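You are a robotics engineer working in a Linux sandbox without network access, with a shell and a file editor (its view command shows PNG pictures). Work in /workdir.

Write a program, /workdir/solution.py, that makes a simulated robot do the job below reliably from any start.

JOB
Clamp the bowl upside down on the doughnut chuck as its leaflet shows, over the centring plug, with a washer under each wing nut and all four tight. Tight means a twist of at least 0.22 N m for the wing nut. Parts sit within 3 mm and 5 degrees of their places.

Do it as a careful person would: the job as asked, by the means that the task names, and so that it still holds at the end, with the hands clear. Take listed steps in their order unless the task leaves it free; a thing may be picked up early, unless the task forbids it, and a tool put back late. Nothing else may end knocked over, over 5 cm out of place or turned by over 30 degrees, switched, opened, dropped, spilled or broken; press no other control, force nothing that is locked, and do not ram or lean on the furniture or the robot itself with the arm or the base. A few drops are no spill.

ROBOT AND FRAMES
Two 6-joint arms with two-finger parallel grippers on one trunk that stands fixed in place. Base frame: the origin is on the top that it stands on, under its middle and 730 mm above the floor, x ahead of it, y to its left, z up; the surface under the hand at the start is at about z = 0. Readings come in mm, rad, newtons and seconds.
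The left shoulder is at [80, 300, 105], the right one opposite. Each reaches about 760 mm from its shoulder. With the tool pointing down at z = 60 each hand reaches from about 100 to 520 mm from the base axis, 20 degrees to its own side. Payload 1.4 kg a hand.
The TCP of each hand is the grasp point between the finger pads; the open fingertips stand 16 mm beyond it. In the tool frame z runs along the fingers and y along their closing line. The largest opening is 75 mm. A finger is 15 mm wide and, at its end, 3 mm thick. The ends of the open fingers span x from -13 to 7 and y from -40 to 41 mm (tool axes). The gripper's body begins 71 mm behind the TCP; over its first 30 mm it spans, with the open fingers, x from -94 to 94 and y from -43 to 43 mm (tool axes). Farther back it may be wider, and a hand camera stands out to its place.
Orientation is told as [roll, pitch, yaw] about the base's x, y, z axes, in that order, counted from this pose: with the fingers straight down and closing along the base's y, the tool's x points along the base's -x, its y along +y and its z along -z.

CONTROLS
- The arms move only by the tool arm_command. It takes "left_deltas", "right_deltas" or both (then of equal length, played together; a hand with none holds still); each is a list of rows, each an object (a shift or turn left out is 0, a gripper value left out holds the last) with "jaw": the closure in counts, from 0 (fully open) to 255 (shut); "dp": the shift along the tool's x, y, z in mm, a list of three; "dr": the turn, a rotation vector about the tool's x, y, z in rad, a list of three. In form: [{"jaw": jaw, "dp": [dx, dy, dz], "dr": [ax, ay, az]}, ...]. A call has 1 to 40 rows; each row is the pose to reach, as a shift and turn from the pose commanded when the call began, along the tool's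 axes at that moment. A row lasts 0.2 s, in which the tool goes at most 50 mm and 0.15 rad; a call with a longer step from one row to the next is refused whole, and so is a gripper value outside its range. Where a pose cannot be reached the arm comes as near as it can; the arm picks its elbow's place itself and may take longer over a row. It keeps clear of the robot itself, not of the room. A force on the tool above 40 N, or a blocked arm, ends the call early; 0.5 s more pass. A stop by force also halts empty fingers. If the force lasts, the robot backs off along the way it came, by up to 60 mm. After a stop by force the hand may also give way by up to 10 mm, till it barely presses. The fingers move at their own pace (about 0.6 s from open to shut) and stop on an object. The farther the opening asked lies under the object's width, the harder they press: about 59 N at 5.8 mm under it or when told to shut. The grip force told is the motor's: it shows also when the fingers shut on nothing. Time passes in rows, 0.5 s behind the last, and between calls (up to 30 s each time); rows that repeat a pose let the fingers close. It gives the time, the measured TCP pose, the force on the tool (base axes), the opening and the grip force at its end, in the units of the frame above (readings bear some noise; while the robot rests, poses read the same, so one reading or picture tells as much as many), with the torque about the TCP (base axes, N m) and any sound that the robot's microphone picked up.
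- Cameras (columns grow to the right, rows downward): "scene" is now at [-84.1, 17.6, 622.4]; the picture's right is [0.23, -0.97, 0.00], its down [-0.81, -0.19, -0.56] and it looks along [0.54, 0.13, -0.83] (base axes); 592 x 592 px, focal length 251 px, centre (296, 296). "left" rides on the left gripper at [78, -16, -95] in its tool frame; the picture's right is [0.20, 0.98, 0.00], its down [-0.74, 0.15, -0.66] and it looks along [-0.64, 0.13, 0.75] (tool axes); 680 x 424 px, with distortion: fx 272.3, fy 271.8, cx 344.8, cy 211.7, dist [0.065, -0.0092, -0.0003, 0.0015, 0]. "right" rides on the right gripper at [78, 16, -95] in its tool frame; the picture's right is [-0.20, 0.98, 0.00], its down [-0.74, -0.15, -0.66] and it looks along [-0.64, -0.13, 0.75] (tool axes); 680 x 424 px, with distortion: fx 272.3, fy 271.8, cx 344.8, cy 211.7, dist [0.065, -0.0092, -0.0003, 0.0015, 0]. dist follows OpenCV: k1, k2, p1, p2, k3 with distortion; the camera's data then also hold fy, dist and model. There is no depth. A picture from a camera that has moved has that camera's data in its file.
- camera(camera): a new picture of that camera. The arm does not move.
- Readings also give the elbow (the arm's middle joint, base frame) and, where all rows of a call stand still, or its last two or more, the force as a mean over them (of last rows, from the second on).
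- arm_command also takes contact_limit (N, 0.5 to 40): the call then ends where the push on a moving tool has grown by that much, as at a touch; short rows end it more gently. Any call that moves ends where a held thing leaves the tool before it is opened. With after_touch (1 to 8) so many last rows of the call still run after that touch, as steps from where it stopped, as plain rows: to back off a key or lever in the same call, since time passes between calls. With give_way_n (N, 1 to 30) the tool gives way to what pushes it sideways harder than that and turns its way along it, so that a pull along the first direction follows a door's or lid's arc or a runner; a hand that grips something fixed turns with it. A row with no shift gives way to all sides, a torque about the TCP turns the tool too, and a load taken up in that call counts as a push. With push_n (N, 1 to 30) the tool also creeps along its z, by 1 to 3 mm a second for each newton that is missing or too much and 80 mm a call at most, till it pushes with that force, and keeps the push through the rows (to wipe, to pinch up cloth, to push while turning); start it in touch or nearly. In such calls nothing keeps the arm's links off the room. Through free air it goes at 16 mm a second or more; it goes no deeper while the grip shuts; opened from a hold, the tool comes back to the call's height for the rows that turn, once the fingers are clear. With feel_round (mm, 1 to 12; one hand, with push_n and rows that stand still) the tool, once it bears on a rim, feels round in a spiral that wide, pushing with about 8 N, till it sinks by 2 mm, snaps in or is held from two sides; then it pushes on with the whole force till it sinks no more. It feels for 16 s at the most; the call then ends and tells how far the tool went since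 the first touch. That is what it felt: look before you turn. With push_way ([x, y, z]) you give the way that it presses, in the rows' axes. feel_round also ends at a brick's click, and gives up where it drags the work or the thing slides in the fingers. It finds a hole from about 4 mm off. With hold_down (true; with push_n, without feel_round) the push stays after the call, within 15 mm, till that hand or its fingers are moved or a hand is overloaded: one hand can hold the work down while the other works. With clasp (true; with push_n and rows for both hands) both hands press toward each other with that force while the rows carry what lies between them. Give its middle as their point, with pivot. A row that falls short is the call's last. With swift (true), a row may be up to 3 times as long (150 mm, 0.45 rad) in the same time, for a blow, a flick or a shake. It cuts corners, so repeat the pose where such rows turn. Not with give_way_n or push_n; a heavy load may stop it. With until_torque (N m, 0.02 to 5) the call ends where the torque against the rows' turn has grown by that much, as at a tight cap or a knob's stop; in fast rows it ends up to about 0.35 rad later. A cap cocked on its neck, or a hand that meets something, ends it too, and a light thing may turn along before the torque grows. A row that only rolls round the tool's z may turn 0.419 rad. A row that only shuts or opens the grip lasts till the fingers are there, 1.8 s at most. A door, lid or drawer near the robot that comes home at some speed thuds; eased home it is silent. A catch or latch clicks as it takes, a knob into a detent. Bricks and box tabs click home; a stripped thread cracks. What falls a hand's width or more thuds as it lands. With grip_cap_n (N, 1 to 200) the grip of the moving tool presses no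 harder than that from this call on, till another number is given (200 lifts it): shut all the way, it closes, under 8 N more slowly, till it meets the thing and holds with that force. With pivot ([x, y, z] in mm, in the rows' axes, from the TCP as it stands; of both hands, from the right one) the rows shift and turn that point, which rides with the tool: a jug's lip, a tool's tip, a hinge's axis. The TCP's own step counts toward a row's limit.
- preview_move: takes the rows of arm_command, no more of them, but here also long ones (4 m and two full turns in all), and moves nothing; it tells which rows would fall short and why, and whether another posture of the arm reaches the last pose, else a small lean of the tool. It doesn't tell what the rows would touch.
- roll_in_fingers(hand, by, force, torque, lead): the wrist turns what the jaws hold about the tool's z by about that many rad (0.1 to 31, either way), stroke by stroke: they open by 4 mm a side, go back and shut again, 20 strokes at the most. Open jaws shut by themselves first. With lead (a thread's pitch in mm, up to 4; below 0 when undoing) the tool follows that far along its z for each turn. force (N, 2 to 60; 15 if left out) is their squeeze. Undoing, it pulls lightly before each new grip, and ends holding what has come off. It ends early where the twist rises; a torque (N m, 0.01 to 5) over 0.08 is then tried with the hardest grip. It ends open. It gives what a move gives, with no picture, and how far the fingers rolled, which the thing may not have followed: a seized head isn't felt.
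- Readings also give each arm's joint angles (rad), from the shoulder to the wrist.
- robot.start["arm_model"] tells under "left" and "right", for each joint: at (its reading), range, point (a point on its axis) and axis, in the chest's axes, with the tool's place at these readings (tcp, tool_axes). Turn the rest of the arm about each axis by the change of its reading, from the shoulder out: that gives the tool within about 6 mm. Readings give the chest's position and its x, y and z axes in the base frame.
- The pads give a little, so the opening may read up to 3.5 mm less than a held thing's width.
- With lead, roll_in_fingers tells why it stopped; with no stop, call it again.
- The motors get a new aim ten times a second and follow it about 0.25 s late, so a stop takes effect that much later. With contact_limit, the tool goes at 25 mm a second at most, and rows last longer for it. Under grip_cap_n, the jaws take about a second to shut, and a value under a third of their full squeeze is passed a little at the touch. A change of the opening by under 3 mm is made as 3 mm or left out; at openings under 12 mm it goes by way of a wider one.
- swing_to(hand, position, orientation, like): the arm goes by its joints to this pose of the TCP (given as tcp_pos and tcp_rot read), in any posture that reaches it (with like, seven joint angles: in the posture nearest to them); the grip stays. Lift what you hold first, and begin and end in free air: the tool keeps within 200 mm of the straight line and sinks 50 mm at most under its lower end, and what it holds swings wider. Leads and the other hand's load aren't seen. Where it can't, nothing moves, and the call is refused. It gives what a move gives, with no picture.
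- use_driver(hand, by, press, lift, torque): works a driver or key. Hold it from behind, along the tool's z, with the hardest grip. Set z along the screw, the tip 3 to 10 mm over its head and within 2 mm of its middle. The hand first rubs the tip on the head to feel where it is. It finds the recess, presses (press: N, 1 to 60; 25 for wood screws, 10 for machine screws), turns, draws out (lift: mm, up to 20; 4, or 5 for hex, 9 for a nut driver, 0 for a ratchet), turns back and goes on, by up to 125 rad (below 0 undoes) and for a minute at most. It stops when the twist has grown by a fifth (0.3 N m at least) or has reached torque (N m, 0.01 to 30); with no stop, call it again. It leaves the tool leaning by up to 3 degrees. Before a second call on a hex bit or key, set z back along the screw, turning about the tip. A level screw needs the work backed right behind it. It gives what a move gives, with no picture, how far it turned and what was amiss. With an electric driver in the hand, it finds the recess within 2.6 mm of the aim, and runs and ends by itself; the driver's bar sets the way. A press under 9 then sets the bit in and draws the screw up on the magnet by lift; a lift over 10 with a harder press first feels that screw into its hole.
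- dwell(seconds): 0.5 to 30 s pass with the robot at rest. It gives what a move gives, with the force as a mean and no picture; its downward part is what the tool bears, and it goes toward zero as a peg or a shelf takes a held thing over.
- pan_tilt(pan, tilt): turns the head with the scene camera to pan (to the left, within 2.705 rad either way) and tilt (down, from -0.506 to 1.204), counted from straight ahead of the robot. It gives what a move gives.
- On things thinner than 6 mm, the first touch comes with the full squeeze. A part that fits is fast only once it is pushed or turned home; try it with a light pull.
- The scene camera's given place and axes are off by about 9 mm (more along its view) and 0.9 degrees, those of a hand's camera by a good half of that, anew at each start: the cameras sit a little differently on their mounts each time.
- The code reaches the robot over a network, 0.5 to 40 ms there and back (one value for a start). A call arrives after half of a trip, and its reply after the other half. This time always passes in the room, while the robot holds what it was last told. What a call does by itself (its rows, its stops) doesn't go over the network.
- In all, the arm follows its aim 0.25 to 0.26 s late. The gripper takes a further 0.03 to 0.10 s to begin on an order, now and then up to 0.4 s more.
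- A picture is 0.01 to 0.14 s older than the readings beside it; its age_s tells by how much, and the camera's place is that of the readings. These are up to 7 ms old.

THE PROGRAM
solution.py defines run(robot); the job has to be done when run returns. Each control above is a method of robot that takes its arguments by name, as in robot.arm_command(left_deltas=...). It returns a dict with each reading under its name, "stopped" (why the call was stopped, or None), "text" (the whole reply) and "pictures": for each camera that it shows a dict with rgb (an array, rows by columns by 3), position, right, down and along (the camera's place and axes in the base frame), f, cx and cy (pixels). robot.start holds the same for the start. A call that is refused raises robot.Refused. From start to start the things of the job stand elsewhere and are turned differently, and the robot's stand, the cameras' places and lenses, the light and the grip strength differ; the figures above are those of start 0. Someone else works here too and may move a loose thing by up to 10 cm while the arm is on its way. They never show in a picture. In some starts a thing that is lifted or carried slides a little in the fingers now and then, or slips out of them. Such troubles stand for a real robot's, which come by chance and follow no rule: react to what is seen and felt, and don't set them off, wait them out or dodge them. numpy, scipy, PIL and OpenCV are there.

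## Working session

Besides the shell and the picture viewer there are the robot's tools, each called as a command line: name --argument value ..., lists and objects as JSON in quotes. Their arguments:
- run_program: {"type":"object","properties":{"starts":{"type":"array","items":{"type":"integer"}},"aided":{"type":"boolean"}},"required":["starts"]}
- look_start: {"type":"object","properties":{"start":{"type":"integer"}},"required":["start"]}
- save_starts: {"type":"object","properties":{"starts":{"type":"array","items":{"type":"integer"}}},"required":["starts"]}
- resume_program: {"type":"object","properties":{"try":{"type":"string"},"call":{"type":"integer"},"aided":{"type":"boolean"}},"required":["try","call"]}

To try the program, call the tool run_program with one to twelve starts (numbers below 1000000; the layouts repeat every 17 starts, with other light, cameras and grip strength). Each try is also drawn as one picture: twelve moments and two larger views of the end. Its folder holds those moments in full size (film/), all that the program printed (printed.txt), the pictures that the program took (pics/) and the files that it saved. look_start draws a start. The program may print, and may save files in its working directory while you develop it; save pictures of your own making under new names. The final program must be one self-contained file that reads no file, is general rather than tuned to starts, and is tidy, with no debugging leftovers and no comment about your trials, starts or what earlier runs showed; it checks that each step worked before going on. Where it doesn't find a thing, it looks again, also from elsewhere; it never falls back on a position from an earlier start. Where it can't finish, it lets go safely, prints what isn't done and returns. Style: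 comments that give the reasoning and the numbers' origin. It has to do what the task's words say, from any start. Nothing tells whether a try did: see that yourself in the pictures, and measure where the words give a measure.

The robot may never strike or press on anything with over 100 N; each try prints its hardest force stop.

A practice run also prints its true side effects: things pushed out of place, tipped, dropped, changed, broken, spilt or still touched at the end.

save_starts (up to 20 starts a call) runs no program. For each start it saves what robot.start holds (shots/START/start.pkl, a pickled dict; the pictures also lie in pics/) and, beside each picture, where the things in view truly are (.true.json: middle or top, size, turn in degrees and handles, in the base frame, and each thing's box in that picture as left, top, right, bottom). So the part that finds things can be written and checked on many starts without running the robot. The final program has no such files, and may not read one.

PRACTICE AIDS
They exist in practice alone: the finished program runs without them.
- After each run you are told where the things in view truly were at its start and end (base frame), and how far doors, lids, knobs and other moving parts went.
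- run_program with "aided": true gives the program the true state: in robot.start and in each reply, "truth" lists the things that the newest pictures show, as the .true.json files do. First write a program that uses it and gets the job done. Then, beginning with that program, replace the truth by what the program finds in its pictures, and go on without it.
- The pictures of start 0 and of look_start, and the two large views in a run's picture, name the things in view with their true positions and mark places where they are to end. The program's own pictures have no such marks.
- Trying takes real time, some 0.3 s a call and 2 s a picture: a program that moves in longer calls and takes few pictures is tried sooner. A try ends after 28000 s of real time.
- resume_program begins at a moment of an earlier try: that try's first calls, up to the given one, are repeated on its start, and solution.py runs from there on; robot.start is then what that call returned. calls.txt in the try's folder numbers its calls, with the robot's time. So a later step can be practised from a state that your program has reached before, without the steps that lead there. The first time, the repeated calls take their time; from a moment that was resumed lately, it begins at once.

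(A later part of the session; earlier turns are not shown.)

```bash
cd /workdir && cat src/b_shapes.py src/e_parts.py src/f_bench.py
```

```text
# ---------------------------------------------------------------- shapes

def loft(sections):
    """Corners and triangles of a skin over polygons that run anticlockwise; the last joins the first."""
    count, sides = np.shape(sections)[:2]
    here, onward = np.arange(sides), (np.arange(sides) + 1) % sides
    faces = []
    for k in range(count):
        low, high = k * sides, (k + 1) % count * sides
        faces += [np.c_[low + here, low + onward, high + onward], np.c_[low + here, high + onward, high + here]]
    return np.reshape(sections, (-1, 3)), np.vstack(faces)


def capped(sections):
    sections = np.array(sections, float)
    bottom, top = [0.999 * end.mean(0) + 0.001 * end for end in sections[[0, -1]]]
    return loft([bottom, *sections, top])


def lathe(profile, sides, at=(0, 0, 0)):
    """A body of revolution; profile is a closed loop of (radius, height)."""
    angle = np.arange(sides) * 2 * np.pi / sides
    grow = 1 + (np.pi / sides) ** 2 / 3  # makes the polygon as wide as the circle on average
    circle = grow * np.c_[np.cos(angle), np.sin(angle), 0 * angle]
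    return loft([max(r, 0.01) * circle + z * UP + at for r, z in profile])


def rod(radius, bottom, top, sides, at=(0, 0, 0)):
    return lathe([(0, bottom), (radius, bottom), (radius, top), (0, top)], sides, at)


def hull(points):
    points = np.array(points, float)
    wrapped = ConvexHull(points)
    faces = wrapped.simplices.copy()
    a, b, c = points[faces].swapaxes(0, 1)
    inward = (np.cross(b - a, c - a) * wrapped.equations[:, :3]).sum(1) < 0
    faces[inward] = faces[inward, ::-1]
    return points, faces


def brick(low, high):
    return hull(list(itertools.product(*zip(low, high))))


G0, G1, G2, G3 = 0.25, 0.4, 0.2, 0.007


class Shape:
    """A triangle mesh that tells which edges a camera sees of it, and what it hides."""

    def __init__(self, *parts, crease=0.7, glossy=False):
        self.glossy = glossy
        starts = np.cumsum([0] + [len(corners) for corners, _ in parts])
        self.corners = np.vstack([corners for corners, _ in parts])
        faces = np.vstack([faces + start for (_, faces), start in zip(parts, starts)])
        self.triangles = self.corners[faces]
        a, b, c = self.triangles.swapaxes(0, 1)
        self.normals = unit(np.cross(b - a, c - a))
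        # Each edge occurs twice, once in each of its two triangles.
        edges = np.sort(faces[:, [0, 1, 1, 2, 2, 0]].reshape(-1, 2), axis=1)
        order = np.lexsort(edges.T)
        self.edges, self.sides = edges[order[::2]], (order // 3).reshape(-1, 2)
        self.sharp = self.normals[self.sides].prod(axis=1).sum(axis=1) < crease
        self.middle = (self.corners.min(0) + self.corners.max(0)) / 2
        self.radius = np.linalg.norm(self.corners - self.middle, axis=1).max()

    def facing(self, eye):
        return ((eye - self.triangles[:, 0]) * self.normals).sum(1) > 0

    def visible_edges(self, eye, up):
        """The ends of the silhouette's edges and of the creases in front, their apparent length, their weight."""
        facing = self.facing(eye)
        front = facing[self.sides]
        rim = front[:, 0] != front[:, 1]
        shown = rim | (self.sharp & front[:, 0])
        a, b = unit(self.corners[self.edges[shown]] - eye).swapaxes(0, 1)
        length = np.linalg.norm(a - b, axis=1)
        # A crease often does not show. Nor does the far edge of a strip only a few pixels wide.
        rays = unit(self.triangles[self.sides[shown]] - eye)
        breadth = (np.abs(np.linalg.det(rays)) * front[shown]).max(1) / (length + 1e-9)
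        weight = np.where(rim[shown], 1.0, 0.6)
        if self.glossy:
            # Bare metal is bright where it mirrors the ceiling, and looks like the bench where it mirrors that.
            sight = unit(self.middle - eye)
            mirrored = sight @ up - 2 * (self.normals @ sight) * (self.normals @ up)
            bright = (facing * np.clip((mirrored - G0) / G1, 0, 1))[self.sides[shown]]
            weight = np.maximum(G2 * weight, np.abs(bright[:, 0] - bright[:, 1]))
        return self.edges[shown], length, weight * np.where(self.sharp[shown], np.clip(breadth / (G3 if self.glossy else 0.018), 0.3, 1) ** 2, 1)

    def outline(self, eye, up, count):
        """About count points on the visible edges: place, direction and weight."""
        edges, length, weight = self.visible_edges(eye, up)
        a, b = self.corners[edges].swapaxes(0, 1)
        ends = np.cumsum(length)
        spots = (np.arange(count) + 0.5) * ends[-1] / count
        k = np.searchsorted(ends, spots)
        points = b[k] + (a[k] - b[k]) * ((ends[k] - spots) / length[k])[:, None]
        seen = ~self.hides(eye, points)
        return points[seen], unit(b - a)[k[seen]], weight[k[seen]]

    def hides(self, eye, points):
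        """Which points lie more than 1.5 mm behind this shape, seen from eye."""
        rays = points - eye
        hidden = np.zeros(len(points), bool)
        near = np.flatnonzero(np.linalg.norm(np.cross(unit(rays), self.middle - eye), axis=1) < self.radius)
        if near.size:
            front = self.facing(eye)
            a, b, c = (self.triangles[front] - eye).swapaxes(0, 1)
            inside = np.logical_and.reduce([rays[near] @ np.cross(u, v).T < 0 for u, v in ((a, b), (b, c), (c, a))])
            i, j = np.nonzero(inside)
            i, normals = near[i], self.normals[front][j]
            share = (normals * a[j]).sum(1) / (normals * rays[i]).sum(1)
            hidden[i[(1 - share) * np.linalg.norm(rays[i], axis=1) > 1.5]] = True
        return hidden


# ---------------------------------------------------------------- the things of the job

FLAT = (0.3, 0.004)  # spread of height and tilt for what lies flat on the top


class Kind:
    """What a thing looks like and how much room it takes, in its own frame (z up from its foot)."""

    def __init__(self, name, shape, solids=(), turns=0, rests=(np.eye(4),), give=FLAT, tint=None):
        self.name, self.shape, self.solids = name, shape, solids
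        self.turns = turns  # how often it looks the same in a full turn; 0 for a round thing
        self.rests = rests  # the poses in which it is found ...
        self.give = give    # ... and their spread in height and tilt
        self.tint = tint    # its least difference from the bench in L, a and b is 1 / tint
        self.small = shape.radius < 30

    def spread(self, across, turn):
        """Of a pose at rest whose place and heading are known that well."""
        return np.array([across, across, self.give[0], self.give[1], self.give[1], turn if self.turns else 1e-3])

    def headings(self, step):
        """Turns about the upright that give each look once, so many rad apart."""
        return rot(Z, np.arange(0, 2 * np.pi / self.turns - 1e-6, step) if self.turns else np.zeros(1))


WOOD = (0, 0, 1 / 12)
# All measures were taken from pictures of the hand cameras.
CHUCK_TOP, STUD_TOP, RING_SEAT, RING_THICKNESS, WASHER_THICKNESS = 48.0, 104.5, 80.0, 12.0, 2.0
STUDS = [(80 * np.cos(a), 80 * np.sin(a), 0) for a in np.arange(45, 360, 90) * DEG]  # in order round the chuck
PEGS = [(x, -24, 0) for x in (-84, -28, 28, 84)]
PEG_SHOULDER = 18.0
WING = [(7.6, 1.5), (12, 3.1), (16.8, 8.1), (18.4, 11.5), (19.4, 15.1), (17.9, 18.6), (14.1, 19.6), (10, 16.6), (6.4, 10)]
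WING_TIP = 15.0  # height of the nut's widest place
PITCH = 1.25     # M8


CHUCK = Kind("chuck",
             Shape(rod(94.8, 30.3, CHUCK_TOP, 48), rod(4.6, CHUCK_TOP, 58.3, 12),
                   *[lathe([(0, CHUCK_TOP), (3.8, CHUCK_TOP), (3.8, STUD_TOP - 0.7), (3.1, STUD_TOP), (0, STUD_TOP)], 12, at)
                     for at in STUDS]),
             [drum(95, 0, CHUCK_TOP)] + [drum(4, 0, STUD_TOP, T=shift(*at)) for at in STUDS], turns=4, tint=WOOD)
PLUG = Kind("plug", Shape(lathe([(0, 0), (54.3, 0), (54.3, 3.5), (51.4, 8.5), (15.8, 6.5), (15.8, 23), (0, 23)], 36), crease=0.9),
            [drum(53.5, 0, 8), drum(15.5, 0, 25)], tint=(1 / 15, 0, 1 / 15))
BOWL = Kind("bowl", Shape(lathe([(0, 0), (61.5, 0), (60.5, 10), (57.5, 20), (52.2, 29), (44.5, 37), (32.5, 43), (22.6, 44),
                                 (24.5, 56), (0, 56)], 36)),
            [drum(61.5, 0, 18), drum(56, 0, 29), drum(48, 0, 37), drum(38, 0, 43), drum(24.5, 0, 56)],
            tint=(0, 1 / 12, 0))
# The ring's holes and its cork lining count only as lines on its top.
RING = Kind("ring", Shape(lathe([(47, 0), (95, 0), (95, 12), (47, 12)], 48), lathe([(44.4, 4), (47, 4), (47, 12), (44, 12)], 32),
                          *[rod(4.5, 11, 12.02, 12, at) for at in STUDS]),
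            [drum(95, 0, RING_THICKNESS, bore=44.5)], turns=4, rests=[shift(z=8)], give=(7, 0.09), tint=WOOD)
WASHER = Kind("washer", Shape(lathe([(4.5, 0), (12, 0), (12, 2), (4.5, 2)], 24)), [drum(12, 0, 2)])
NUT = Kind("wing nut", Shape(lathe([(4.5, 0), (8, 0), (6.4, 10.2), (4.5, 10.2)], 16),
                             *[capped([[(way * x, way * y, z) for x, z in WING] for y in (1.3, -1.3)]) for way in (1, -1)], glossy=True),
           [drum(8, 0, 10), crate((-19.3, -1.3, 4), (19.3, 1.3, 19.5))], turns=2,
           rests=[shift(z=z) @ rot(X, tilt * DEG) @ shift(z=-10)  # lying, leaning on an edge, standing
                  for z, tilt in ((6.3, 96), (6.3, -96), (13, 122), (13, -122), (10, 0))],
           give=(3, 0.2))
BOARD = Kind("peg board", Shape(brick((-110, -46, 0), (110, 46, 7)),
                                *[lathe([(0, 7), (5.3, 7), (5.3, 18), (3, 18), (3, 22), (0, 22)], 12, at) for at in PEGS]),
             [crate((-110, -46, 0), (110, 46, 7))] + [drum(5.3, 0, 22, T=shift(*at)) for at in PEGS], turns=1, tint=WOOD)
REST = Kind("ring rest", Shape(brick((-85, -41, 0), (85, -29, 15)), brick((-85, 29, 0), (85, 41, 15)), brick((-6, -29, 0), (6, 29, 4))),
            [crate((-85, -41, 0), (85, 41, 16))], turns=2, tint=(-1 / 3, 0, 0))
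# The leaflet leans back from its lower edge, its print toward -y; every other panel gives the lines between them.
SHEET = shift(0, -96, 0) @ rot(X, 61 * DEG)
PRINT = [brick((-210, 0, -1), (210, 303, 0))] + [brick((x, y, 0), (x + 100, y + 132, 0.1))
                                                 for x, y in ((-200, 10), (-100, 142), (0, 10), (100, 142))]
LEAFLET = Kind("leaflet", Shape(*[(apply(SHEET, corners), faces) for corners, faces in PRINT]),
               [crate((-210, 0, -110), (210, 303, 0), SHEET)], turns=1)
# Sections of a finger: z, near and far edge along x, and the thickness at each.
FINGER = [(-62, 5.3, -65, 27, 8), (-51, 5.3, -54.3, 24.4, 7), (-10.8, 5.3, -28.6, 7.4, 4), (16.8, 5.3, -7.4, 2.4, 2.4)]


def finger_pair(width, grow=0.0, sections=FINGER):
    inner = width / 2 + 0.7 - grow
    one = np.array([[(far - grow, inner, z + grow), (near + grow, inner, z + grow), (near + grow, inner + a + 2 * grow, z + grow),
                     (far - grow, inner + b + 2 * grow, z + grow)] for z, near, far, a, b in sections])
    return capped(one), capped(one[:, ::-1] * [1, -1, 1])


def fingers(width):
    return Kind("fingers", Shape(*finger_pair(width), crease=-1), turns=1)


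PALM = brick((-94, -66, -100), (6, 66, -48))


def hand_shape(width):
    """All of the hand that stands in its camera's way, with half a millimetre for blur."""
    return Shape(*finger_pair(width, 0.5), PALM)


def pinch(leans, depth):
    """Tool poses that close along y on the origin, with the fingers' lowest corner so deep below it."""
    leans = np.asarray(leans) * DEG
    along = np.clip(leans / 0.5, -1, 1) * FINGER_EDGE  # the point of the fingers' end that lies under the origin
    lowest = (FINGER_EDGE - np.abs(along)) * np.abs(np.sin(leans))
    return shift(z=lowest - depth) @ pointing(0, leans) @ shift(-along, 0, -TIP)


class Grip:
    """How a kind is held. Each family of grasps is (tool poses in the thing's frame, the width that the fingers read)."""

    def __init__(self, families, opening, squeeze, mass):
        self.grasps = np.vstack([poses for poses, _ in families])
        self.widths = np.concatenate([np.full(len(poses), width) for poses, width in families])
        self.opening, self.squeeze, self.mass = opening, squeeze, mass


LEANS = np.arange(-27.5, 71, 7.5)
QUARTER = rot(Z, np.pi / 2)
SPAN, BOSS = 37.8, 13.0  # what the fingers read across a nut's wings and across its boss
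FROM_ABOVE = shift(z=WING_TIP) @ QUARTER @ pinch(LEANS, 11)
GRIPS = {
    PLUG: Grip([(shift(z=18) @ pinch(LEANS, 7.5), 31)], opening=52, squeeze=40, mass=0.06),   # by its knob
    BOWL: Grip([(shift(z=52) @ pinch(LEANS, 6.5), 47.5)], opening=68, squeeze=45, mass=0.1),  # by its foot
    # By its wall, between two holes and either way round. Fingers that reached deeper would meet the bowl.
    RING: Grip([(rot(Z, a * DEG) @ shift(0, 69.7, 9) @ rot(Z, way) @ pinch(LEANS, 4.5), 49.8)
                for a in (-22, -11, 0, 11, 22) for way in (0, np.pi)], opening=68, squeeze=55, mass=0.17),
    WASHER: Grip([(shift(z=1) @ pinch(LEANS, 3), 22.9)], opening=36, squeeze=20, mass=0.006),
    # Standing or lying by the tips of its wings; lying also along its boss, to get it out of a corner.
    NUT: Grip([(FROM_ABOVE, SPAN)]
              + [(shift(z=WING_TIP) @ rot(X, tilt * DEG) @ QUARTER @ pinch(np.arange(-35, 46, 8), 5.5), SPAN) for tilt in (96, -96)]
              + [(shift(z=6) @ rot(X, tilt * DEG) @ pinch((-15, 0, 15, 30), 5), BOSS) for tilt in (90, -90)],
              opening=52, squeeze=25, mass=0.012)}


# ---------------------------------------------------------------- the bench and the ways over it

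PARKED = np.array([0, -0.6, 1.3, 1.3, 0, 0])  # upright over its own foot: it hides least and blocks nothing
TOP = crate((-2000, -2000, -100), (2000, 2000, 0))
FLOORS = {BOARD: 7.0, CHUCK: CHUCK_TOP, RING: RING_THICKNESS}  # level tops that something may fall on
HEAD_POST = [drum(55, 0, 75), crate((-160, -45, 0), (32, 45, 720))]
# An arm as boxes on its links: foot, upper arm, forearm, then motor, body, fingers and camera of the hand.
ARM_BOXES = [(0, (-45, -45, -105), (55, 45, 35)), (1, (-45, -45, 0), (45, 45, 310)), (2, (-100, -40, -40), (0, 40, 290)), (6, (-78, -36, -260), (-10, 36, -86)),
             (6, (-96, -62, -86), (8, 62, -48)), (6, (-60, -48, -48), (6, 48, 17)), (6, (0, -32, -122), (102, 32, -78))]


class Thing:
    """A thing for as long as nothing moves it: its pose as fitted, and what was expected of that."""

    def __init__(self, kind, pose, spread):
        self.kind, self.pose, self.guess, self.spread = kind, pose, pose, np.array(spread, float)
        self.sights = []   # the directions from which a hand's camera has seen it
        self.misses = 0    # pictures in a row that should have shown it and did not
        self.done = False  # it is where the job wants it

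    @property
    def middle(self):
        return apply(self.pose, [self.kind.shape.middle])[0]

    def obstacles(self):
        return [(to_local @ inv(self.pose), half, bore) for to_local, half, bore in self.kind.solids]


def balls_of(kind, hold):
    """Balls in the tool's frame that fill a held thing."""
    radius = 3.0 if kind.small else 6.0
    cells = np.unique(np.round(kind.shape.corners / radius / 1.5), axis=0, return_index=True)[1]
    corners = kind.shape.corners[cells]
    inward = np.clip(kind.shape.middle - corners, -radius, radius)
    return np.c_[apply(hold, corners + inward * [0.5, 0.5, 1]), np.full(len(corners), radius)]


class Bench:
    """Where things are thought to be, and moves that keep clear of them."""

    def __init__(self, robot):
        self.arms = {side: Arm(robot, side) for side in SHOULDER}
        self.arms["left"].other, self.arms["right"].other = self.arms["right"], self.arms["left"]
        self.things = []
        self.rng = np.random.default_rng(0)

    def all_of(self, kind):
        return [thing for thing in self.things if thing.kind is kind]

    def number(self, arm):
        return list(self.arms).index(arm.side)

    def walls(self):
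        """The leaflet leans on the wall with one corner, and the chuck is fixed square to that wall."""
        if not (self.all_of(LEAFLET) and self.all_of(CHUCK)):
            return []
        leaflet, chuck = (level(self.all_of(kind)[0].pose) for kind in (LEAFLET, CHUCK))
        askew = np.clip(wrap(heading(chuck[:3, X]) - heading(leaflet[:3, X]), np.pi / 2), -0.25, 0.25)
        return [crate((-2000, 96 + 210 * abs(np.sin(askew)), 0), (2000, 1000, 2000), leaflet @ rot(Z, askew))]

    def floor_under(self, point):
        """The height of what a loose thing there would rest on."""
        tops = [0.0]
        for thing in self.things:
            top = thing.pose[Z, 3] + FLOORS.get(thing.kind, np.inf)
            if top < point[Z] + 4 and distance_to(thing.obstacles()[:1], np.array([[*point[:2], top - 1]]))[0] < 0:
                tops.append(top)
        return max(tops)

    def obstacles(self, arm=None, but=None, top=True):
        """All that is in the way; for an arm, also the other one, which is parked while it works."""
        found = [TOP] * top + HEAD_POST + self.walls()
        if arm:
            found += [crate(low, high, arm.other.links(PARKED)[link]) for link, low, high in ARM_BOXES]
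        return found + [o for thing in self.things if thing is not but for o in thing.obstacles()]

    def clearance(self, arm, q, opening, obstacles, load=None):
        F = arm.links(q)
        centres, radii = arm_balls(arm.side, F, opening, load)
        # The arm knows where its own foot is, so a quarter of the margin will do there.
        return np.minimum((distance_to(obstacles, centres) - radii).min(axis=-1), 4 * own_clearance(F, centres, radii))

    def travel(self, arm, goal, opening=None, margin=22.0):
        """Go to a posture by a free way. The other arm is parked first."""
        if goal is not PARKED:
            self.park(arm.other)
        obstacles = self.obstacles(arm)
        load = None if arm.held is None else balls_of(arm.held, arm.hold)
        width = max(arm.width, opening or 0)
        ends = np.array([arm.q, goal])
        room = self.clearance(arm, ends, width, obstacles, load)

        def free(way):
            # An end may lie closer to something than the margin; the way then has to gain room from it.
            from_ends = np.linalg.norm(way[:, None] - ends, axis=2)
            needed = np.minimum(margin, (room - 1 + 40 * from_ends).min(axis=1))
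            return self.clearance(arm, way, width, obstacles, load) > needed

        # Loose things may have been moved, so a long way leads over them: with the upper arm drawn back.
        corners = [arm.q, goal]
        tips = place(forward(arm.side, ends))
        if np.linalg.norm(tips[0] - tips[1]) > 90:
            high = np.clip(ends + np.outer(np.clip(170 - tips[:, Z], 0, 130) / 400, [0, -1, 0, 1, 0, 0]),
                           LOWEST + 0.06, HIGHEST - 0.06)
            corners[1:1] = high[free(high)]
        way = [arm.q] + [q for a, b in zip(corners, corners[1:]) for q in connect(a, b, free, self.rng)[1:]]
        arm.follow(way[1:], opening=opening, pace=1.0 if arm.held is None else 0.6)

    def park(self, arm):
        if np.abs(arm.q - PARKED).max() > 0.1:
            self.travel(arm, PARKED, margin=30)

    def viewpoints(self, arm, target, distance, margin):
        """Postures from which the hand's camera has a free view of a point, with their lines of sight."""
        n, rng = 3000, self.rng
        # The fingers fill the picture's lower half, so the point has to show in the upper one.
        u, v = rng.uniform(-0.65, 0.65, n), rng.uniform(0.25, 0.5, n)
        ray = rot(Z, rng.uniform(-np.pi, np.pi, n)) @ rot(X, np.pi - rng.uniform(0, 60, n) * DEG)
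        camera = (shift(*target) @ ray @ shift(z=-rng.uniform(*distance, n)) @ rot(Z, rng.uniform(-np.pi, np.pi, n))
                  @ rot(X, -v) @ rot(Y, -u))
        q = arm.posture(camera @ inv(arm.mount))
        good = np.flatnonzero((room_left(q) > 0.08) & (q[:, 1] > -0.9) & (q[:, 2] < 2.6))[:300]
        q, eye, sight, obstacles = q[good], place(camera[good]), ray[good, :3, Z], self.obstacles(arm)
        line = np.linspace(eye, target - 65 * sight, 15)
        good = (self.clearance(arm, q, OPEN, obstacles) > margin) & (distance_to(obstacles, line).min(axis=0) > 0)
        return q[good], sight[good]
```

```bash
cd /workdir && cat src/g_sight.py src/h_calib.py src/i_look.py
```

```text
# ---------------------------------------------------------------- fitting shapes to a picture

class Fit(collections.namedtuple("Fit", "pose support shown slope miss")):
    """support: the share of the outline in sight that lies on edges; shown: the share in sight;
    slope and miss: the least-squares equations that the edges give for a step from this pose."""

    @property
    def merit(self):
        return self.support * min(1, 0.45 + self.shown)


class View:
    """One picture. All poses here are in its camera's frame."""

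    def __init__(self, lab, focal, centre, distortion=(0, 0, 0, 0, 0), up=-UP):
        self.up = up
        self.lab, self.focal, self.centre, self.distortion = lab, np.array(focal), np.array(centre), distortion
        self.size = np.array(lab.shape[1::-1])
        slopes = [cv2.Sobel(lab, -1, 1 - k, k, scale=1 / 8) for k in (0, 1)]
        xx, xy, yy = [(slopes[i] * slopes[j]).sum(2) for i, j in ((0, 0), (0, 1), (1, 1))]
        self.tensor = np.dstack([xx + yy + 1e-6, xx - yy, 2 * xy])
        # Most of a picture is plain, so the median slope is its grain; an edge has to stand out from that.
        self.grain = max(1.0, 2.5 * float(np.sqrt(np.median(xx + yy))))

    @classmethod
    def of(cls, picture):
        lab = cv2.cvtColor(picture["rgb"].astype(np.float32) / 255, cv2.COLOR_RGB2Lab)
        return cls(cv2.GaussianBlur(lab, (0, 0), 0.6) * np.float32([1, 1.5, 1.5]),
                   (picture["f"], picture.get("fy", picture["f"])), (picture["cx"], picture["cy"]),
                   picture.get("dist", (0, 0, 0, 0, 0)), camera_pose(picture)[Z, :3])

    def project(self, points):
        x, y = np.moveaxis(points[..., :2] / np.maximum(points[..., 2:], 1), -1, 0)
        k1, k2, p1, p2, k3 = self.distortion
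        r = np.minimum(x * x + y * y, 3.5)  # beyond the picture's corners the polynomial folds back
        gain = 1 + r * (k1 + r * (k2 + r * k3))
        return self.centre + self.focal * np.stack([x * gain + 2 * p1 * x * y + p2 * (r + 2 * x * x),
                                                    y * gain + 2 * p2 * x * y + p1 * (r + 2 * y * y)], axis=-1)

    def shows(self, points, border=3):
        pixels = self.project(points)
        return (points[..., Z] > 20) & (pixels > border).all(-1) & (pixels < self.size - 1 - border).all(-1)

    def in_sight(self, points, blockers, border=3):
        """Which points show and are not hidden by one of the blockers, each a shape and its pose."""
        seen = self.shows(points, border)
        for shape, pose in blockers:
            back = inv(pose)
            seen[seen] = ~shape.hides(place(back), apply(back, points[seen]))
        return seen

    def motion(self, points, origin):
        """Pixels that points move per step [shift, turn about origin] of their body."""
        moves = np.concatenate([np.broadcast_to(np.eye(3), (len(points), 3, 3)),
                                np.cross(np.eye(3), (points - origin)[:, None])], axis=1)
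        return (self.project(points[:, None] + 1e-3 * moves) - self.project(points)[:, None]).swapaxes(1, 2) * 1e3

    def trace(self, shape, pose, blockers, count):
        """The edges in sight: points, pixels, normals in the picture, weights, and the share in sight."""
        points, along, weights = shape.outline(place(inv(pose)), self.up @ pose[:3, :3], count)
        points, along = apply(pose, points), along @ pose[:3, :3].T
        seen = self.in_sight(points, blockers)
        points, pixels = points[seen], self.project(points[seen])
        normals = unit(self.project(points + 0.1 * along[seen]) - pixels)[:, ::-1] * [1, -1]
        return points, pixels, normals, weights[seen], seen.sum() / max(len(seen), 1)

    def agreement(self, tensor, cos, sin):
        """0 to 1: is there an edge whose normal's doubled angle has this cosine and sine?"""
        total = tensor[..., 0]
        aligned = np.maximum((tensor[..., 1] * cos + tensor[..., 2] * sin) / total, 0)
        return total / (total + self.grain ** 2) * aligned ** 2

    def responses(self):
        """For eight directions: is such an edge within a pixel or two? Busy places count less."""
        maps = [cv2.blur(cv2.dilate(self.agreement(self.tensor, float(np.cos(a)), float(np.sin(a))), None), (3, 3))
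                for a in np.arange(8) * np.pi / 4]
        return np.array(maps) - cv2.blur(np.mean(maps, axis=0), (15, 15))

    def match(self, pixels, normals, weights, reach):
        """How well an outline agrees with the picture at each shift of up to reach = (columns, rows)."""
        total, span = np.zeros(2 * reach[::-1] + 1, np.float32), 2 * reach + 1
        directions = np.round(heading(normals) * 8 / np.pi).astype(int) % 8
        corners = np.round(pixels).astype(int) - reach
        lows, highs = np.maximum(corners, 0), np.minimum(corners + span, self.size)
        for k, weight, (x, y), (x0, y0), (x1, y1) in zip(directions, weights.tolist(), corners, lows, highs):
            total[y0 - y:y1 - y, x0 - x:x1 - x] += weight * self.responses[k, y0:y1, x0:x1]
        return total / weights.sum()

    def edges(self, pixels, normals, reach):
        """Along each normal: the distance to the likeliest edge within reach, and how clear it is."""
        steps = np.arange(-reach - 1, reach + 1.01, 0.5)
        lines = pixels[:, None] + steps[:, None] * normals[:, None]
        profile = sum(cv2.remap(self.lab, (lines + t * normals[:, None, ::-1] * [1, -1]).astype(np.float32), None,
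                                cv2.INTER_CUBIC, borderMode=cv2.BORDER_REPLICATE) for t in (-1.2, 0, 1.2))
        slope = np.linalg.norm(profile[:, 2:] - profile[:, :-2], axis=2)
        before, here, after, steps = slope[:, :-2], slope[:, 1:-1], slope[:, 2:], steps[2:-2]
        merit = ((here > before) & (here >= after)) * np.sqrt(here) * np.exp(-(steps / reach) ** 2)
        best = np.arange(len(pixels)), merit.argmax(1)
        offsets = steps[best[1]] + np.clip(0.25 * (after - before)[best] / np.maximum((2 * here - before - after)[best], 1e-6), -0.5, 0.5)
        tensor = cv2.remap(self.tensor, (pixels + offsets[:, None] * normals)[:, None].astype(np.float32), None,
                           cv2.INTER_LINEAR, borderMode=cv2.BORDER_REPLICATE)[:, 0]
        doubled = 2 * heading(normals)
        return offsets, (merit[best] > 0) * self.agreement(tensor, np.cos(doubled), np.sin(doubled))

    def refine(self, kind, pose, guess, spread, blockers):
        """Draw a pose on to the edges near it. The guess, with its covariance, holds what they leave open."""
        prior = np.linalg.inv(spread)
        for reach in (5, 4, 3, 3, 2, 2, 2):
            points, pixels, normals, weights, shown = self.trace(kind.shape, pose, blockers, 200)
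            if len(points) < 12:
                return None
            offsets, clear = self.edges(pixels, normals, reach)
            J = (normals[:, None] @ self.motion(points, place(pose)))[:, 0]
            if not kind.turns:
                J[:, 3:] -= np.outer(J[:, 3:] @ pose[:3, Z], pose[:3, Z])
            # Edges are good to about half a pixel, but points closer than 3 pixels repeat each other.
            density = min(1.0, np.median(np.linalg.norm(pixels[:, None] - pixels, axis=2)) / 90)
            step = np.zeros(6)
            for _ in range(4):
                w = density * weights * clear / 0.5 ** 2 / (1 + ((offsets - J @ step) / (0.3 * reach)) ** 2)
                step = np.linalg.solve(J.T * w @ J + prior, J.T * w @ offsets + prior @ gap(pose, guess))
            pose, offsets = moved(pose, step), offsets - J @ step
        support = np.average(clear * np.exp(-0.5 * offsets ** 2), weights=weights)
        slope, miss = np.split(np.linalg.qr(np.c_[J, offsets] * np.sqrt(w)[:, None], mode="r")[:6], [6], axis=1)
        return Fit(pose, support, shown, slope, miss[:, 0])

    def locate(self, kind, guesses, spread, blockers, rng, tries=4):
        """The best fit near one of the guesses, or None if too little of the thing can be in sight."""
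        root, options = np.linalg.cholesky(spread), []
        for guess in guesses:
            corners = apply(guess, kind.shape.corners[::len(kind.shape.corners) // 30 + 1])
            corners = corners[self.shows(corners, border=-40)]
            if not len(corners):
                continue
            # Sliding the outline covers 16 pixels either way. What else is open takes random poses.
            moves = self.motion(corners, place(guess))
            slide = moves.mean(0)
            sizes = np.linalg.svd((moves @ root).reshape(-1, 6), compute_uv=False) / np.sqrt(len(corners))
            count = int(min(300, np.maximum(sizes / [5, 5, 0.8, 0.8, 0.8, 0.8][:len(sizes)], 1).prod()))
            across = slide @ spread @ slide.T + np.eye(2)
            reach = np.minimum(3.5 * np.sqrt(np.diag(across)), 16).astype(int)
            for step in np.vstack([np.zeros(6), rng.normal(0, 1.2, (count - 1, 6)) @ root.T]):
                _, pixels, normals, weights, shown = self.trace(kind.shape, moved(guess, step), blockers, 90)
                if shown > 0.18 and len(pixels) > 10:
                    _, score, _, at = cv2.minMaxLoc(self.match(pixels, normals, weights, reach))
                    step = step + spread @ slide.T @ np.linalg.solve(across, at - reach)
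                    options.append((score * min(1, 0.5 + shown), moved(guess, step), guess))
        fits = []
        for _, pose, guess in sorted(options, key=lambda o: -o[0])[:tries]:
            fit = self.refine(kind, pose, guess, spread, blockers)
            if fit is not None:
                doubt = np.sum(np.linalg.solve(root, gap(guess, fit.pose)) ** 2)
                fits.append((fit.merit - 0.003 * doubt, fit, guess))
        if not fits:
            return None
        _, fit, guess = max(fits, key=lambda f: f[0])
        axis = fit.pose[:3, Z]
        if kind is RING and axis @ spread[3:, 3:] @ axis > 0.04 ** 2:
            turn = self.turn_of_holes(fit.pose, blockers)
            if turn is None:
                return fit._replace(slope=fit.slope @ block_diag(np.eye(3), np.eye(3) - np.outer(axis, axis)))
            pose = fit.pose @ rot(Z, turn)
            return self.refine(kind, pose, guess @ rot(Z, heading((inv(guess) @ pose)[:3, X])), spread, blockers)
        return fit

    def turn_of_holes(self, pose, blockers):
        """The holes are too little of the ring's outline to lead a fit, but they are dark: how far off are they?"""
        points = apply(pose @ rot(Z, np.arange(360) * DEG), [STUDS[0] + RING_THICKNESS * UP])[:, 0]
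        light = cv2.remap(self.lab[..., 0], self.project(points)[None].astype(np.float32), None, cv2.INTER_LINEAR)[0]
        dark = (1 - light / (median_filter(light, 21, mode="wrap") + 1)) * self.in_sight(points, blockers)
        dark = np.sort(uniform_filter(dark, 5, mode="wrap").reshape(4, 90), axis=0)[-2:].mean(axis=0)
        return wrap(np.argmax(dark) * DEG, np.pi / 2) if dark.max() > 0.17 else None


# ---------------------------------------------------------------- calibration

HEAD_SPREAD = np.r_[5, 5, 13, np.full(3, 0.01)]  # the scene camera sits about 9 mm and 0.9 degrees off


def turned(T):
    """Takes steps from the axes of T to those it is given in."""
    return np.kron(np.eye(2), T[:3, :3])


def camera_pose(picture):
    T = shift(*picture["position"])
    T[:3, :3] = Rotation.from_matrix(np.c_[picture["right"], picture["down"], picture["along"]]).as_matrix()
    return T


class Eye:
    """Where a camera was for one picture, as a function of the errors that are being fitted."""

    def __init__(self, picture, arm=None):
        self.told, self.name = camera_pose(picture), arm.side if arm else "scene"
        if arm:
            self.q, self.slack, self.mount = arm.q, arm.slack, arm.mount

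    def on_tool(self, errors):
        return self.mount @ nudge(errors[..., MOUNT])

    def pose(self, errors):
        if self.name == "scene":
            return self.told @ nudge(errors)
        return true_tool(self.name, errors, self.q, self.slack) @ self.on_tool(errors)


def with_slopes(function, errors):
    """A pose that depends on the errors, and its steps per error along its own axes."""
    poses = function(errors + 1e-5 * np.eye(len(errors) + 1, len(errors), -1))
    return poses[0], step_of(inv(poses[0]) @ poses[1:]).T / 1e-5


class Calibration:
    """Fits the errors of both arms and of all cameras, and the places of things, to all sightings.

    The hands truly lie centimetres from where they are read, but always by the same rule, so a
    thing seen from many postures tells that rule. A sighting's thing is None for the fingers.
    """

    def __init__(self, arms):
        self.errors = {"left": arms["left"].errors, "right": arms["right"].errors, "scene": np.zeros(6)}
        n = len(ARM_GUESS)
        self.spans = {"left": slice(0, n), "right": slice(n, 2 * n), "scene": slice(2 * n, 2 * n + 6)}
        self.sightings = []
        self.spread = np.diag(np.r_[ARM_SPREAD, ARM_SPREAD, HEAD_SPREAD] ** 2)

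    def enter(self, thing):
        self.spans[thing] = slice(len(self.spread), len(self.spread) + 6)
        self.spread = block_diag(self.spread, np.diag(thing.spread ** 2))

    def doubt(self, thing):
        """How many mm a thing's place may be off."""
        return np.sqrt(np.diag(self.spread)[self.spans[thing]][:2].sum())

    def camera(self, eye, on_tool=False):
        return with_slopes(eye.on_tool if on_tool else eye.pose, self.errors[eye.name])

    def relative(self, eye, camera, pose, thing):
        """A pose in the camera's frame, and its steps per unknown."""
        T, slopes = inv(camera[0]) @ pose, camera[1]
        J = np.zeros((6, len(self.spread)))
        J[:, self.spans[eye.name]] = -slopes
        J[:3, self.spans[eye.name]] += np.cross(place(T), slopes[3:].T).T
        if thing is not None:
            J[:, self.spans[thing]] = turned(camera[0]).T
        return T, J

    @staticmethod
    def floor(eye, kind, T):
        """What no fit explains: play in the arm, and edges that blur by a quarter of a pixel."""
        sight, blur = place(T), 0.25 / 270 * np.linalg.norm(place(T)) / kind.shape.radius
        play = 1.5 if eye.name == "scene" else 0.2 + 0.0007 * np.linalg.norm(sight)
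        return block_diag(play ** 2 * np.eye(3) + blur ** 2 * np.outer(sight, sight), (0.002 + 1.5 * blur) ** 2 * np.eye(3))

    def expect(self, eye, kind, pose, thing=None, on_tool=False):
        """Where a thing should show in a picture, with the covariance."""
        T, J = self.relative(eye, self.camera(eye, on_tool), pose, thing)
        return T, J @ self.spread @ J.T + self.floor(eye, kind, T)

    def add(self, eye, kind, thing, fit):
        whiten = np.linalg.inv(np.linalg.cholesky(np.eye(6) + fit.slope @ self.floor(eye, kind, fit.pose) @ fit.slope.T))
        self.sightings.append((eye, thing, fit.pose, whiten @ fit.slope, whiten @ fit.miss))

    def adjust(self, rounds=2):
        things = [key for key in self.spans if isinstance(key, Thing)]
        prior = np.concatenate([ARM_SPREAD, ARM_SPREAD, HEAD_SPREAD] + [thing.spread for thing in things]) ** -2.0
        for count in range(rounds):
            pull = np.concatenate([ARM_GUESS - self.errors["left"], ARM_GUESS - self.errors["right"], -self.errors["scene"]]
                                  + [gap(thing.pose, thing.guess) for thing in things])
            camera = functools.lru_cache(None)(self.camera)
            slopes, misses = [], []
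            for eye, thing, seen, slope, miss in self.sightings:
                T, J = self.relative(eye, camera(eye, thing is None), thing.pose if thing else np.eye(4), thing)
                slopes.append(slope @ J)
                misses.append(miss - slope @ gap(seen, T))
            J, misses, step = np.vstack(slopes), np.concatenate(misses), None
            for _ in range(4):
                # A sighting that the others contradict loses its say.
                w = 1.0 if step is None else np.repeat(1 / (1 + ((misses - J @ step).reshape(-1, 6) ** 2).sum(1) / 16), 6)
                normal = J.T * w @ J + np.diag(prior)
                step = np.linalg.solve(normal, J.T * w @ misses + prior * pull)
            for name, errors in self.errors.items():
                errors += step[self.spans[name]]
            for thing in things:
                thing.pose = moved(thing.pose, step[self.spans[thing]])
        self.spread = np.linalg.inv(normal)
        self.residuals = np.linalg.norm((misses - J @ step).reshape(-1, 6), axis=1)


# ---------------------------------------------------------------- looking for things

# robot: its own parts that are in the way; fits: of the things that were sighted in the picture
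Shot = collections.namedtuple("Shot", "eye view robot fits")
LIMBS = [(link, Shape(brick(low, high))) for link, low, high in ARM_BOXES]
MAST = Shape(rod(55, 0, 75, 12), rod(30, 75, 450, 8))


class Lookout(Bench):
    """Takes pictures, finds things in them, and keeps the calibration up to date."""

    def __init__(self, robot):
        super().__init__(robot)
        self.robot = robot
        self.calibration = Calibration(self.arms)

    def shoot(self, arm=None):
        name = arm.side if arm else "scene"
        return self.develop(self.robot.camera(camera=name)["pictures"][name], arm)

    def develop(self, picture, arm):
        shot = Shot(Eye(picture, arm), View.of(picture), [], {})
        if arm:
            self.sight_fingers(shot, arm)
            tool = inv(shot.eye.on_tool(arm.errors))
            shot.robot.append((hand_shape(arm.width), tool))
            if arm.held is not None:
                shot.robot.append((arm.held.shape, tool @ arm.hold))
        back = inv(self.camera(shot))
        shot.robot.append((MAST, back))
        for other in self.arms.values():
            if other is not arm:
                shot.robot.extend((shape, back @ other.links(other.q)[link]) for link, shape in LIMBS)
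        return shot

    def sight_fingers(self, shot, arm):
        """The fingers in the picture tell how the camera sits on the hand. A few sightings are enough."""
        count = sum(thing is None and eye.name == arm.side for eye, thing, *_ in self.calibration.sightings)
        if arm.held is None and count < 8:
            kind = fingers(arm.width)
            guess, spread = self.calibration.expect(shot.eye, kind, np.eye(4), on_tool=True)
            fit = shot.view.locate(kind, [guess], spread, [(Shape(PALM), guess)], self.rng)
            if fit and fit.support > 0.5:
                self.calibration.add(shot.eye, kind, None, fit)
                self.calibration.adjust()

    def camera(self, shot):
        return shot.eye.pose(self.calibration.errors[shot.eye.name])

    def blockers(self, shot, but=None):
        back = inv(self.camera(shot))
        return shot.robot + [(thing.kind.shape, back @ thing.pose) for thing in self.things if thing is not but]

    def tinted(self, shot, kind, T):
        """Does the surface differ from the bench around it as this kind's does?"""
        a, b, c = apply(T, kind.shape.triangles[kind.shape.facing(place(inv(T)))]).swapaxes(0, 1)
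        area = np.linalg.norm(np.cross(b - a, c - a), axis=1)
        inside = self.rng.choice((a + b + c) / 3, 60, p=area / area.sum())
        around = apply(T, 1.35 * kind.shape.radius * rot(Z, np.arange(40))[:, :3, X])
        colours = []
        for points in (inside, around):
            columns, rows = shot.view.project(points[shot.view.shows(points)]).astype(int).T
            colours.append(np.median(shot.view.lab[rows, columns], axis=0))
        return (colours[0] - colours[1]) @ kind.tint > 1

    def scan(self, shot, kind, floor=0.0, count=6):
        """Likely poses of a kind on a level surface, from matching its plan with the picture as seen from above."""
        camera, view = self.camera(shot), shot.view
        scale = 1.2 * (camera[Z, 3] - floor) / view.focal[0]
        x, y = np.meshgrid(*[np.arange(-230, 231) * scale + at for at in place(camera)[:2] + 130 * scale * camera[:2, Z]])
        height = floor + {CHUCK: CHUCK_TOP, BOWL: 5}.get(kind, kind.rests[0][Z, 3] + kind.shape.middle[Z] * (kind is not NUT))
        points = apply(inv(camera), np.dstack([x, y, np.full(x.shape, height)]))
        above = View(cv2.remap(view.lab, view.project(points).astype(np.float32), None, cv2.INTER_LINEAR), (1, 1), (0, 0))
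        above.grain = view.grain
        free = view.in_sight(points[1::3, 1::3], self.blockers(shot))
        above.tensor[..., 1:] *= cv2.resize(cv2.erode(free.astype(np.uint8), None), x.shape)[..., None]
        poses = [T @ rest for rest in kind.rests for T in kind.headings(2 if kind is RING else max(0.07, 2.5 * scale / kind.shape.radius))]
        scores = []
        for T in poses:
            points, along, weights = kind.shape.outline(apply(inv(T), [(10, 10, 1e4)])[0], T[Z, :3], 70)
            normals = np.cross(along @ T[:3, :3].T, UP)[:, :2]
            scores.append(above.match(230 + apply(T, points)[:, :2] / scale, normals, weights, np.array([230, 230])))
        which, score = np.argmax(scores, axis=0), np.max(scores, axis=0)
        for _ in range(count):
            _, best, _, (column, row) = cv2.minMaxLoc(score)
            cv2.circle(score, (column, row), int(0.7 * kind.shape.radius / scale), 0, -1)
            yield shift(x[row, column], y[row, column], floor) @ poses[which[row, column]]

    def scan_for_leaflet(self, shot, count=6):
        """It has no plan to speak of, so its face is tried all over the bench, in strides of 90 mm."""
        back, view, options = inv(self.camera(shot)), shot.view, []
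        for x, y, yaw in itertools.product(range(200, 1000, 90), range(-720, 721, 90), np.arange(-180, 60, 6) * DEG):
            T = back @ shift(x, y) @ rot(Z, yaw)
            if place(inv(T @ SHEET))[Z] > 150 and view.shows(apply(T, [LEAFLET.shape.middle]))[0]:
                _, pixels, normals, weights, shown = view.trace(LEAFLET.shape, T, [], 80)
                _, score, _, at = cv2.minMaxLoc(view.match(pixels, normals, weights, np.array([14, 14])))
                middle = apply(T, [LEAFLET.shape.middle])
                slide = view.motion(middle, place(T))[0, :, :3] @ back[:3, :2]
                options.append((score * shown, shift(*np.linalg.solve(slide, np.subtract(at, 14))) @ inv(back) @ T))
        return [pose for _, pose in sorted(options, key=lambda o: -o[0])[:count]]

    def spot(self, shot, kind, floor=0.0, count=6):
        """Things of a kind that a picture shows and that are not known yet, as fits, the best first."""
        back, blockers, fits = inv(self.camera(shot)), self.blockers(shot), []
        spread = turned(back) @ np.diag(kind.spread(15 if kind is LEAFLET else 4, 0.08) ** 2) @ turned(back).T
        for pose in self.scan_for_leaflet(shot) if kind is LEAFLET else self.scan(shot, kind, floor, count):
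            # The plan says little about the turn of what stands tall.
            tall = kind is CHUCK or (kind is NUT and tilt_of(pose) < 0.5)
            guesses = back @ pose @ (kind.headings(0.2) if tall else [np.eye(4)])
            fit = shot.view.locate(kind, guesses, spread + Calibration.floor(shot.eye, kind, guesses[0]), blockers, self.rng, 2)
            if fit and fit.shown > 0.4 and (kind.tint is None or self.tinted(shot, kind, fit.pose)):
                fits.append(fit)
        return sorted(fits, key=lambda fit: -fit.merit)
```

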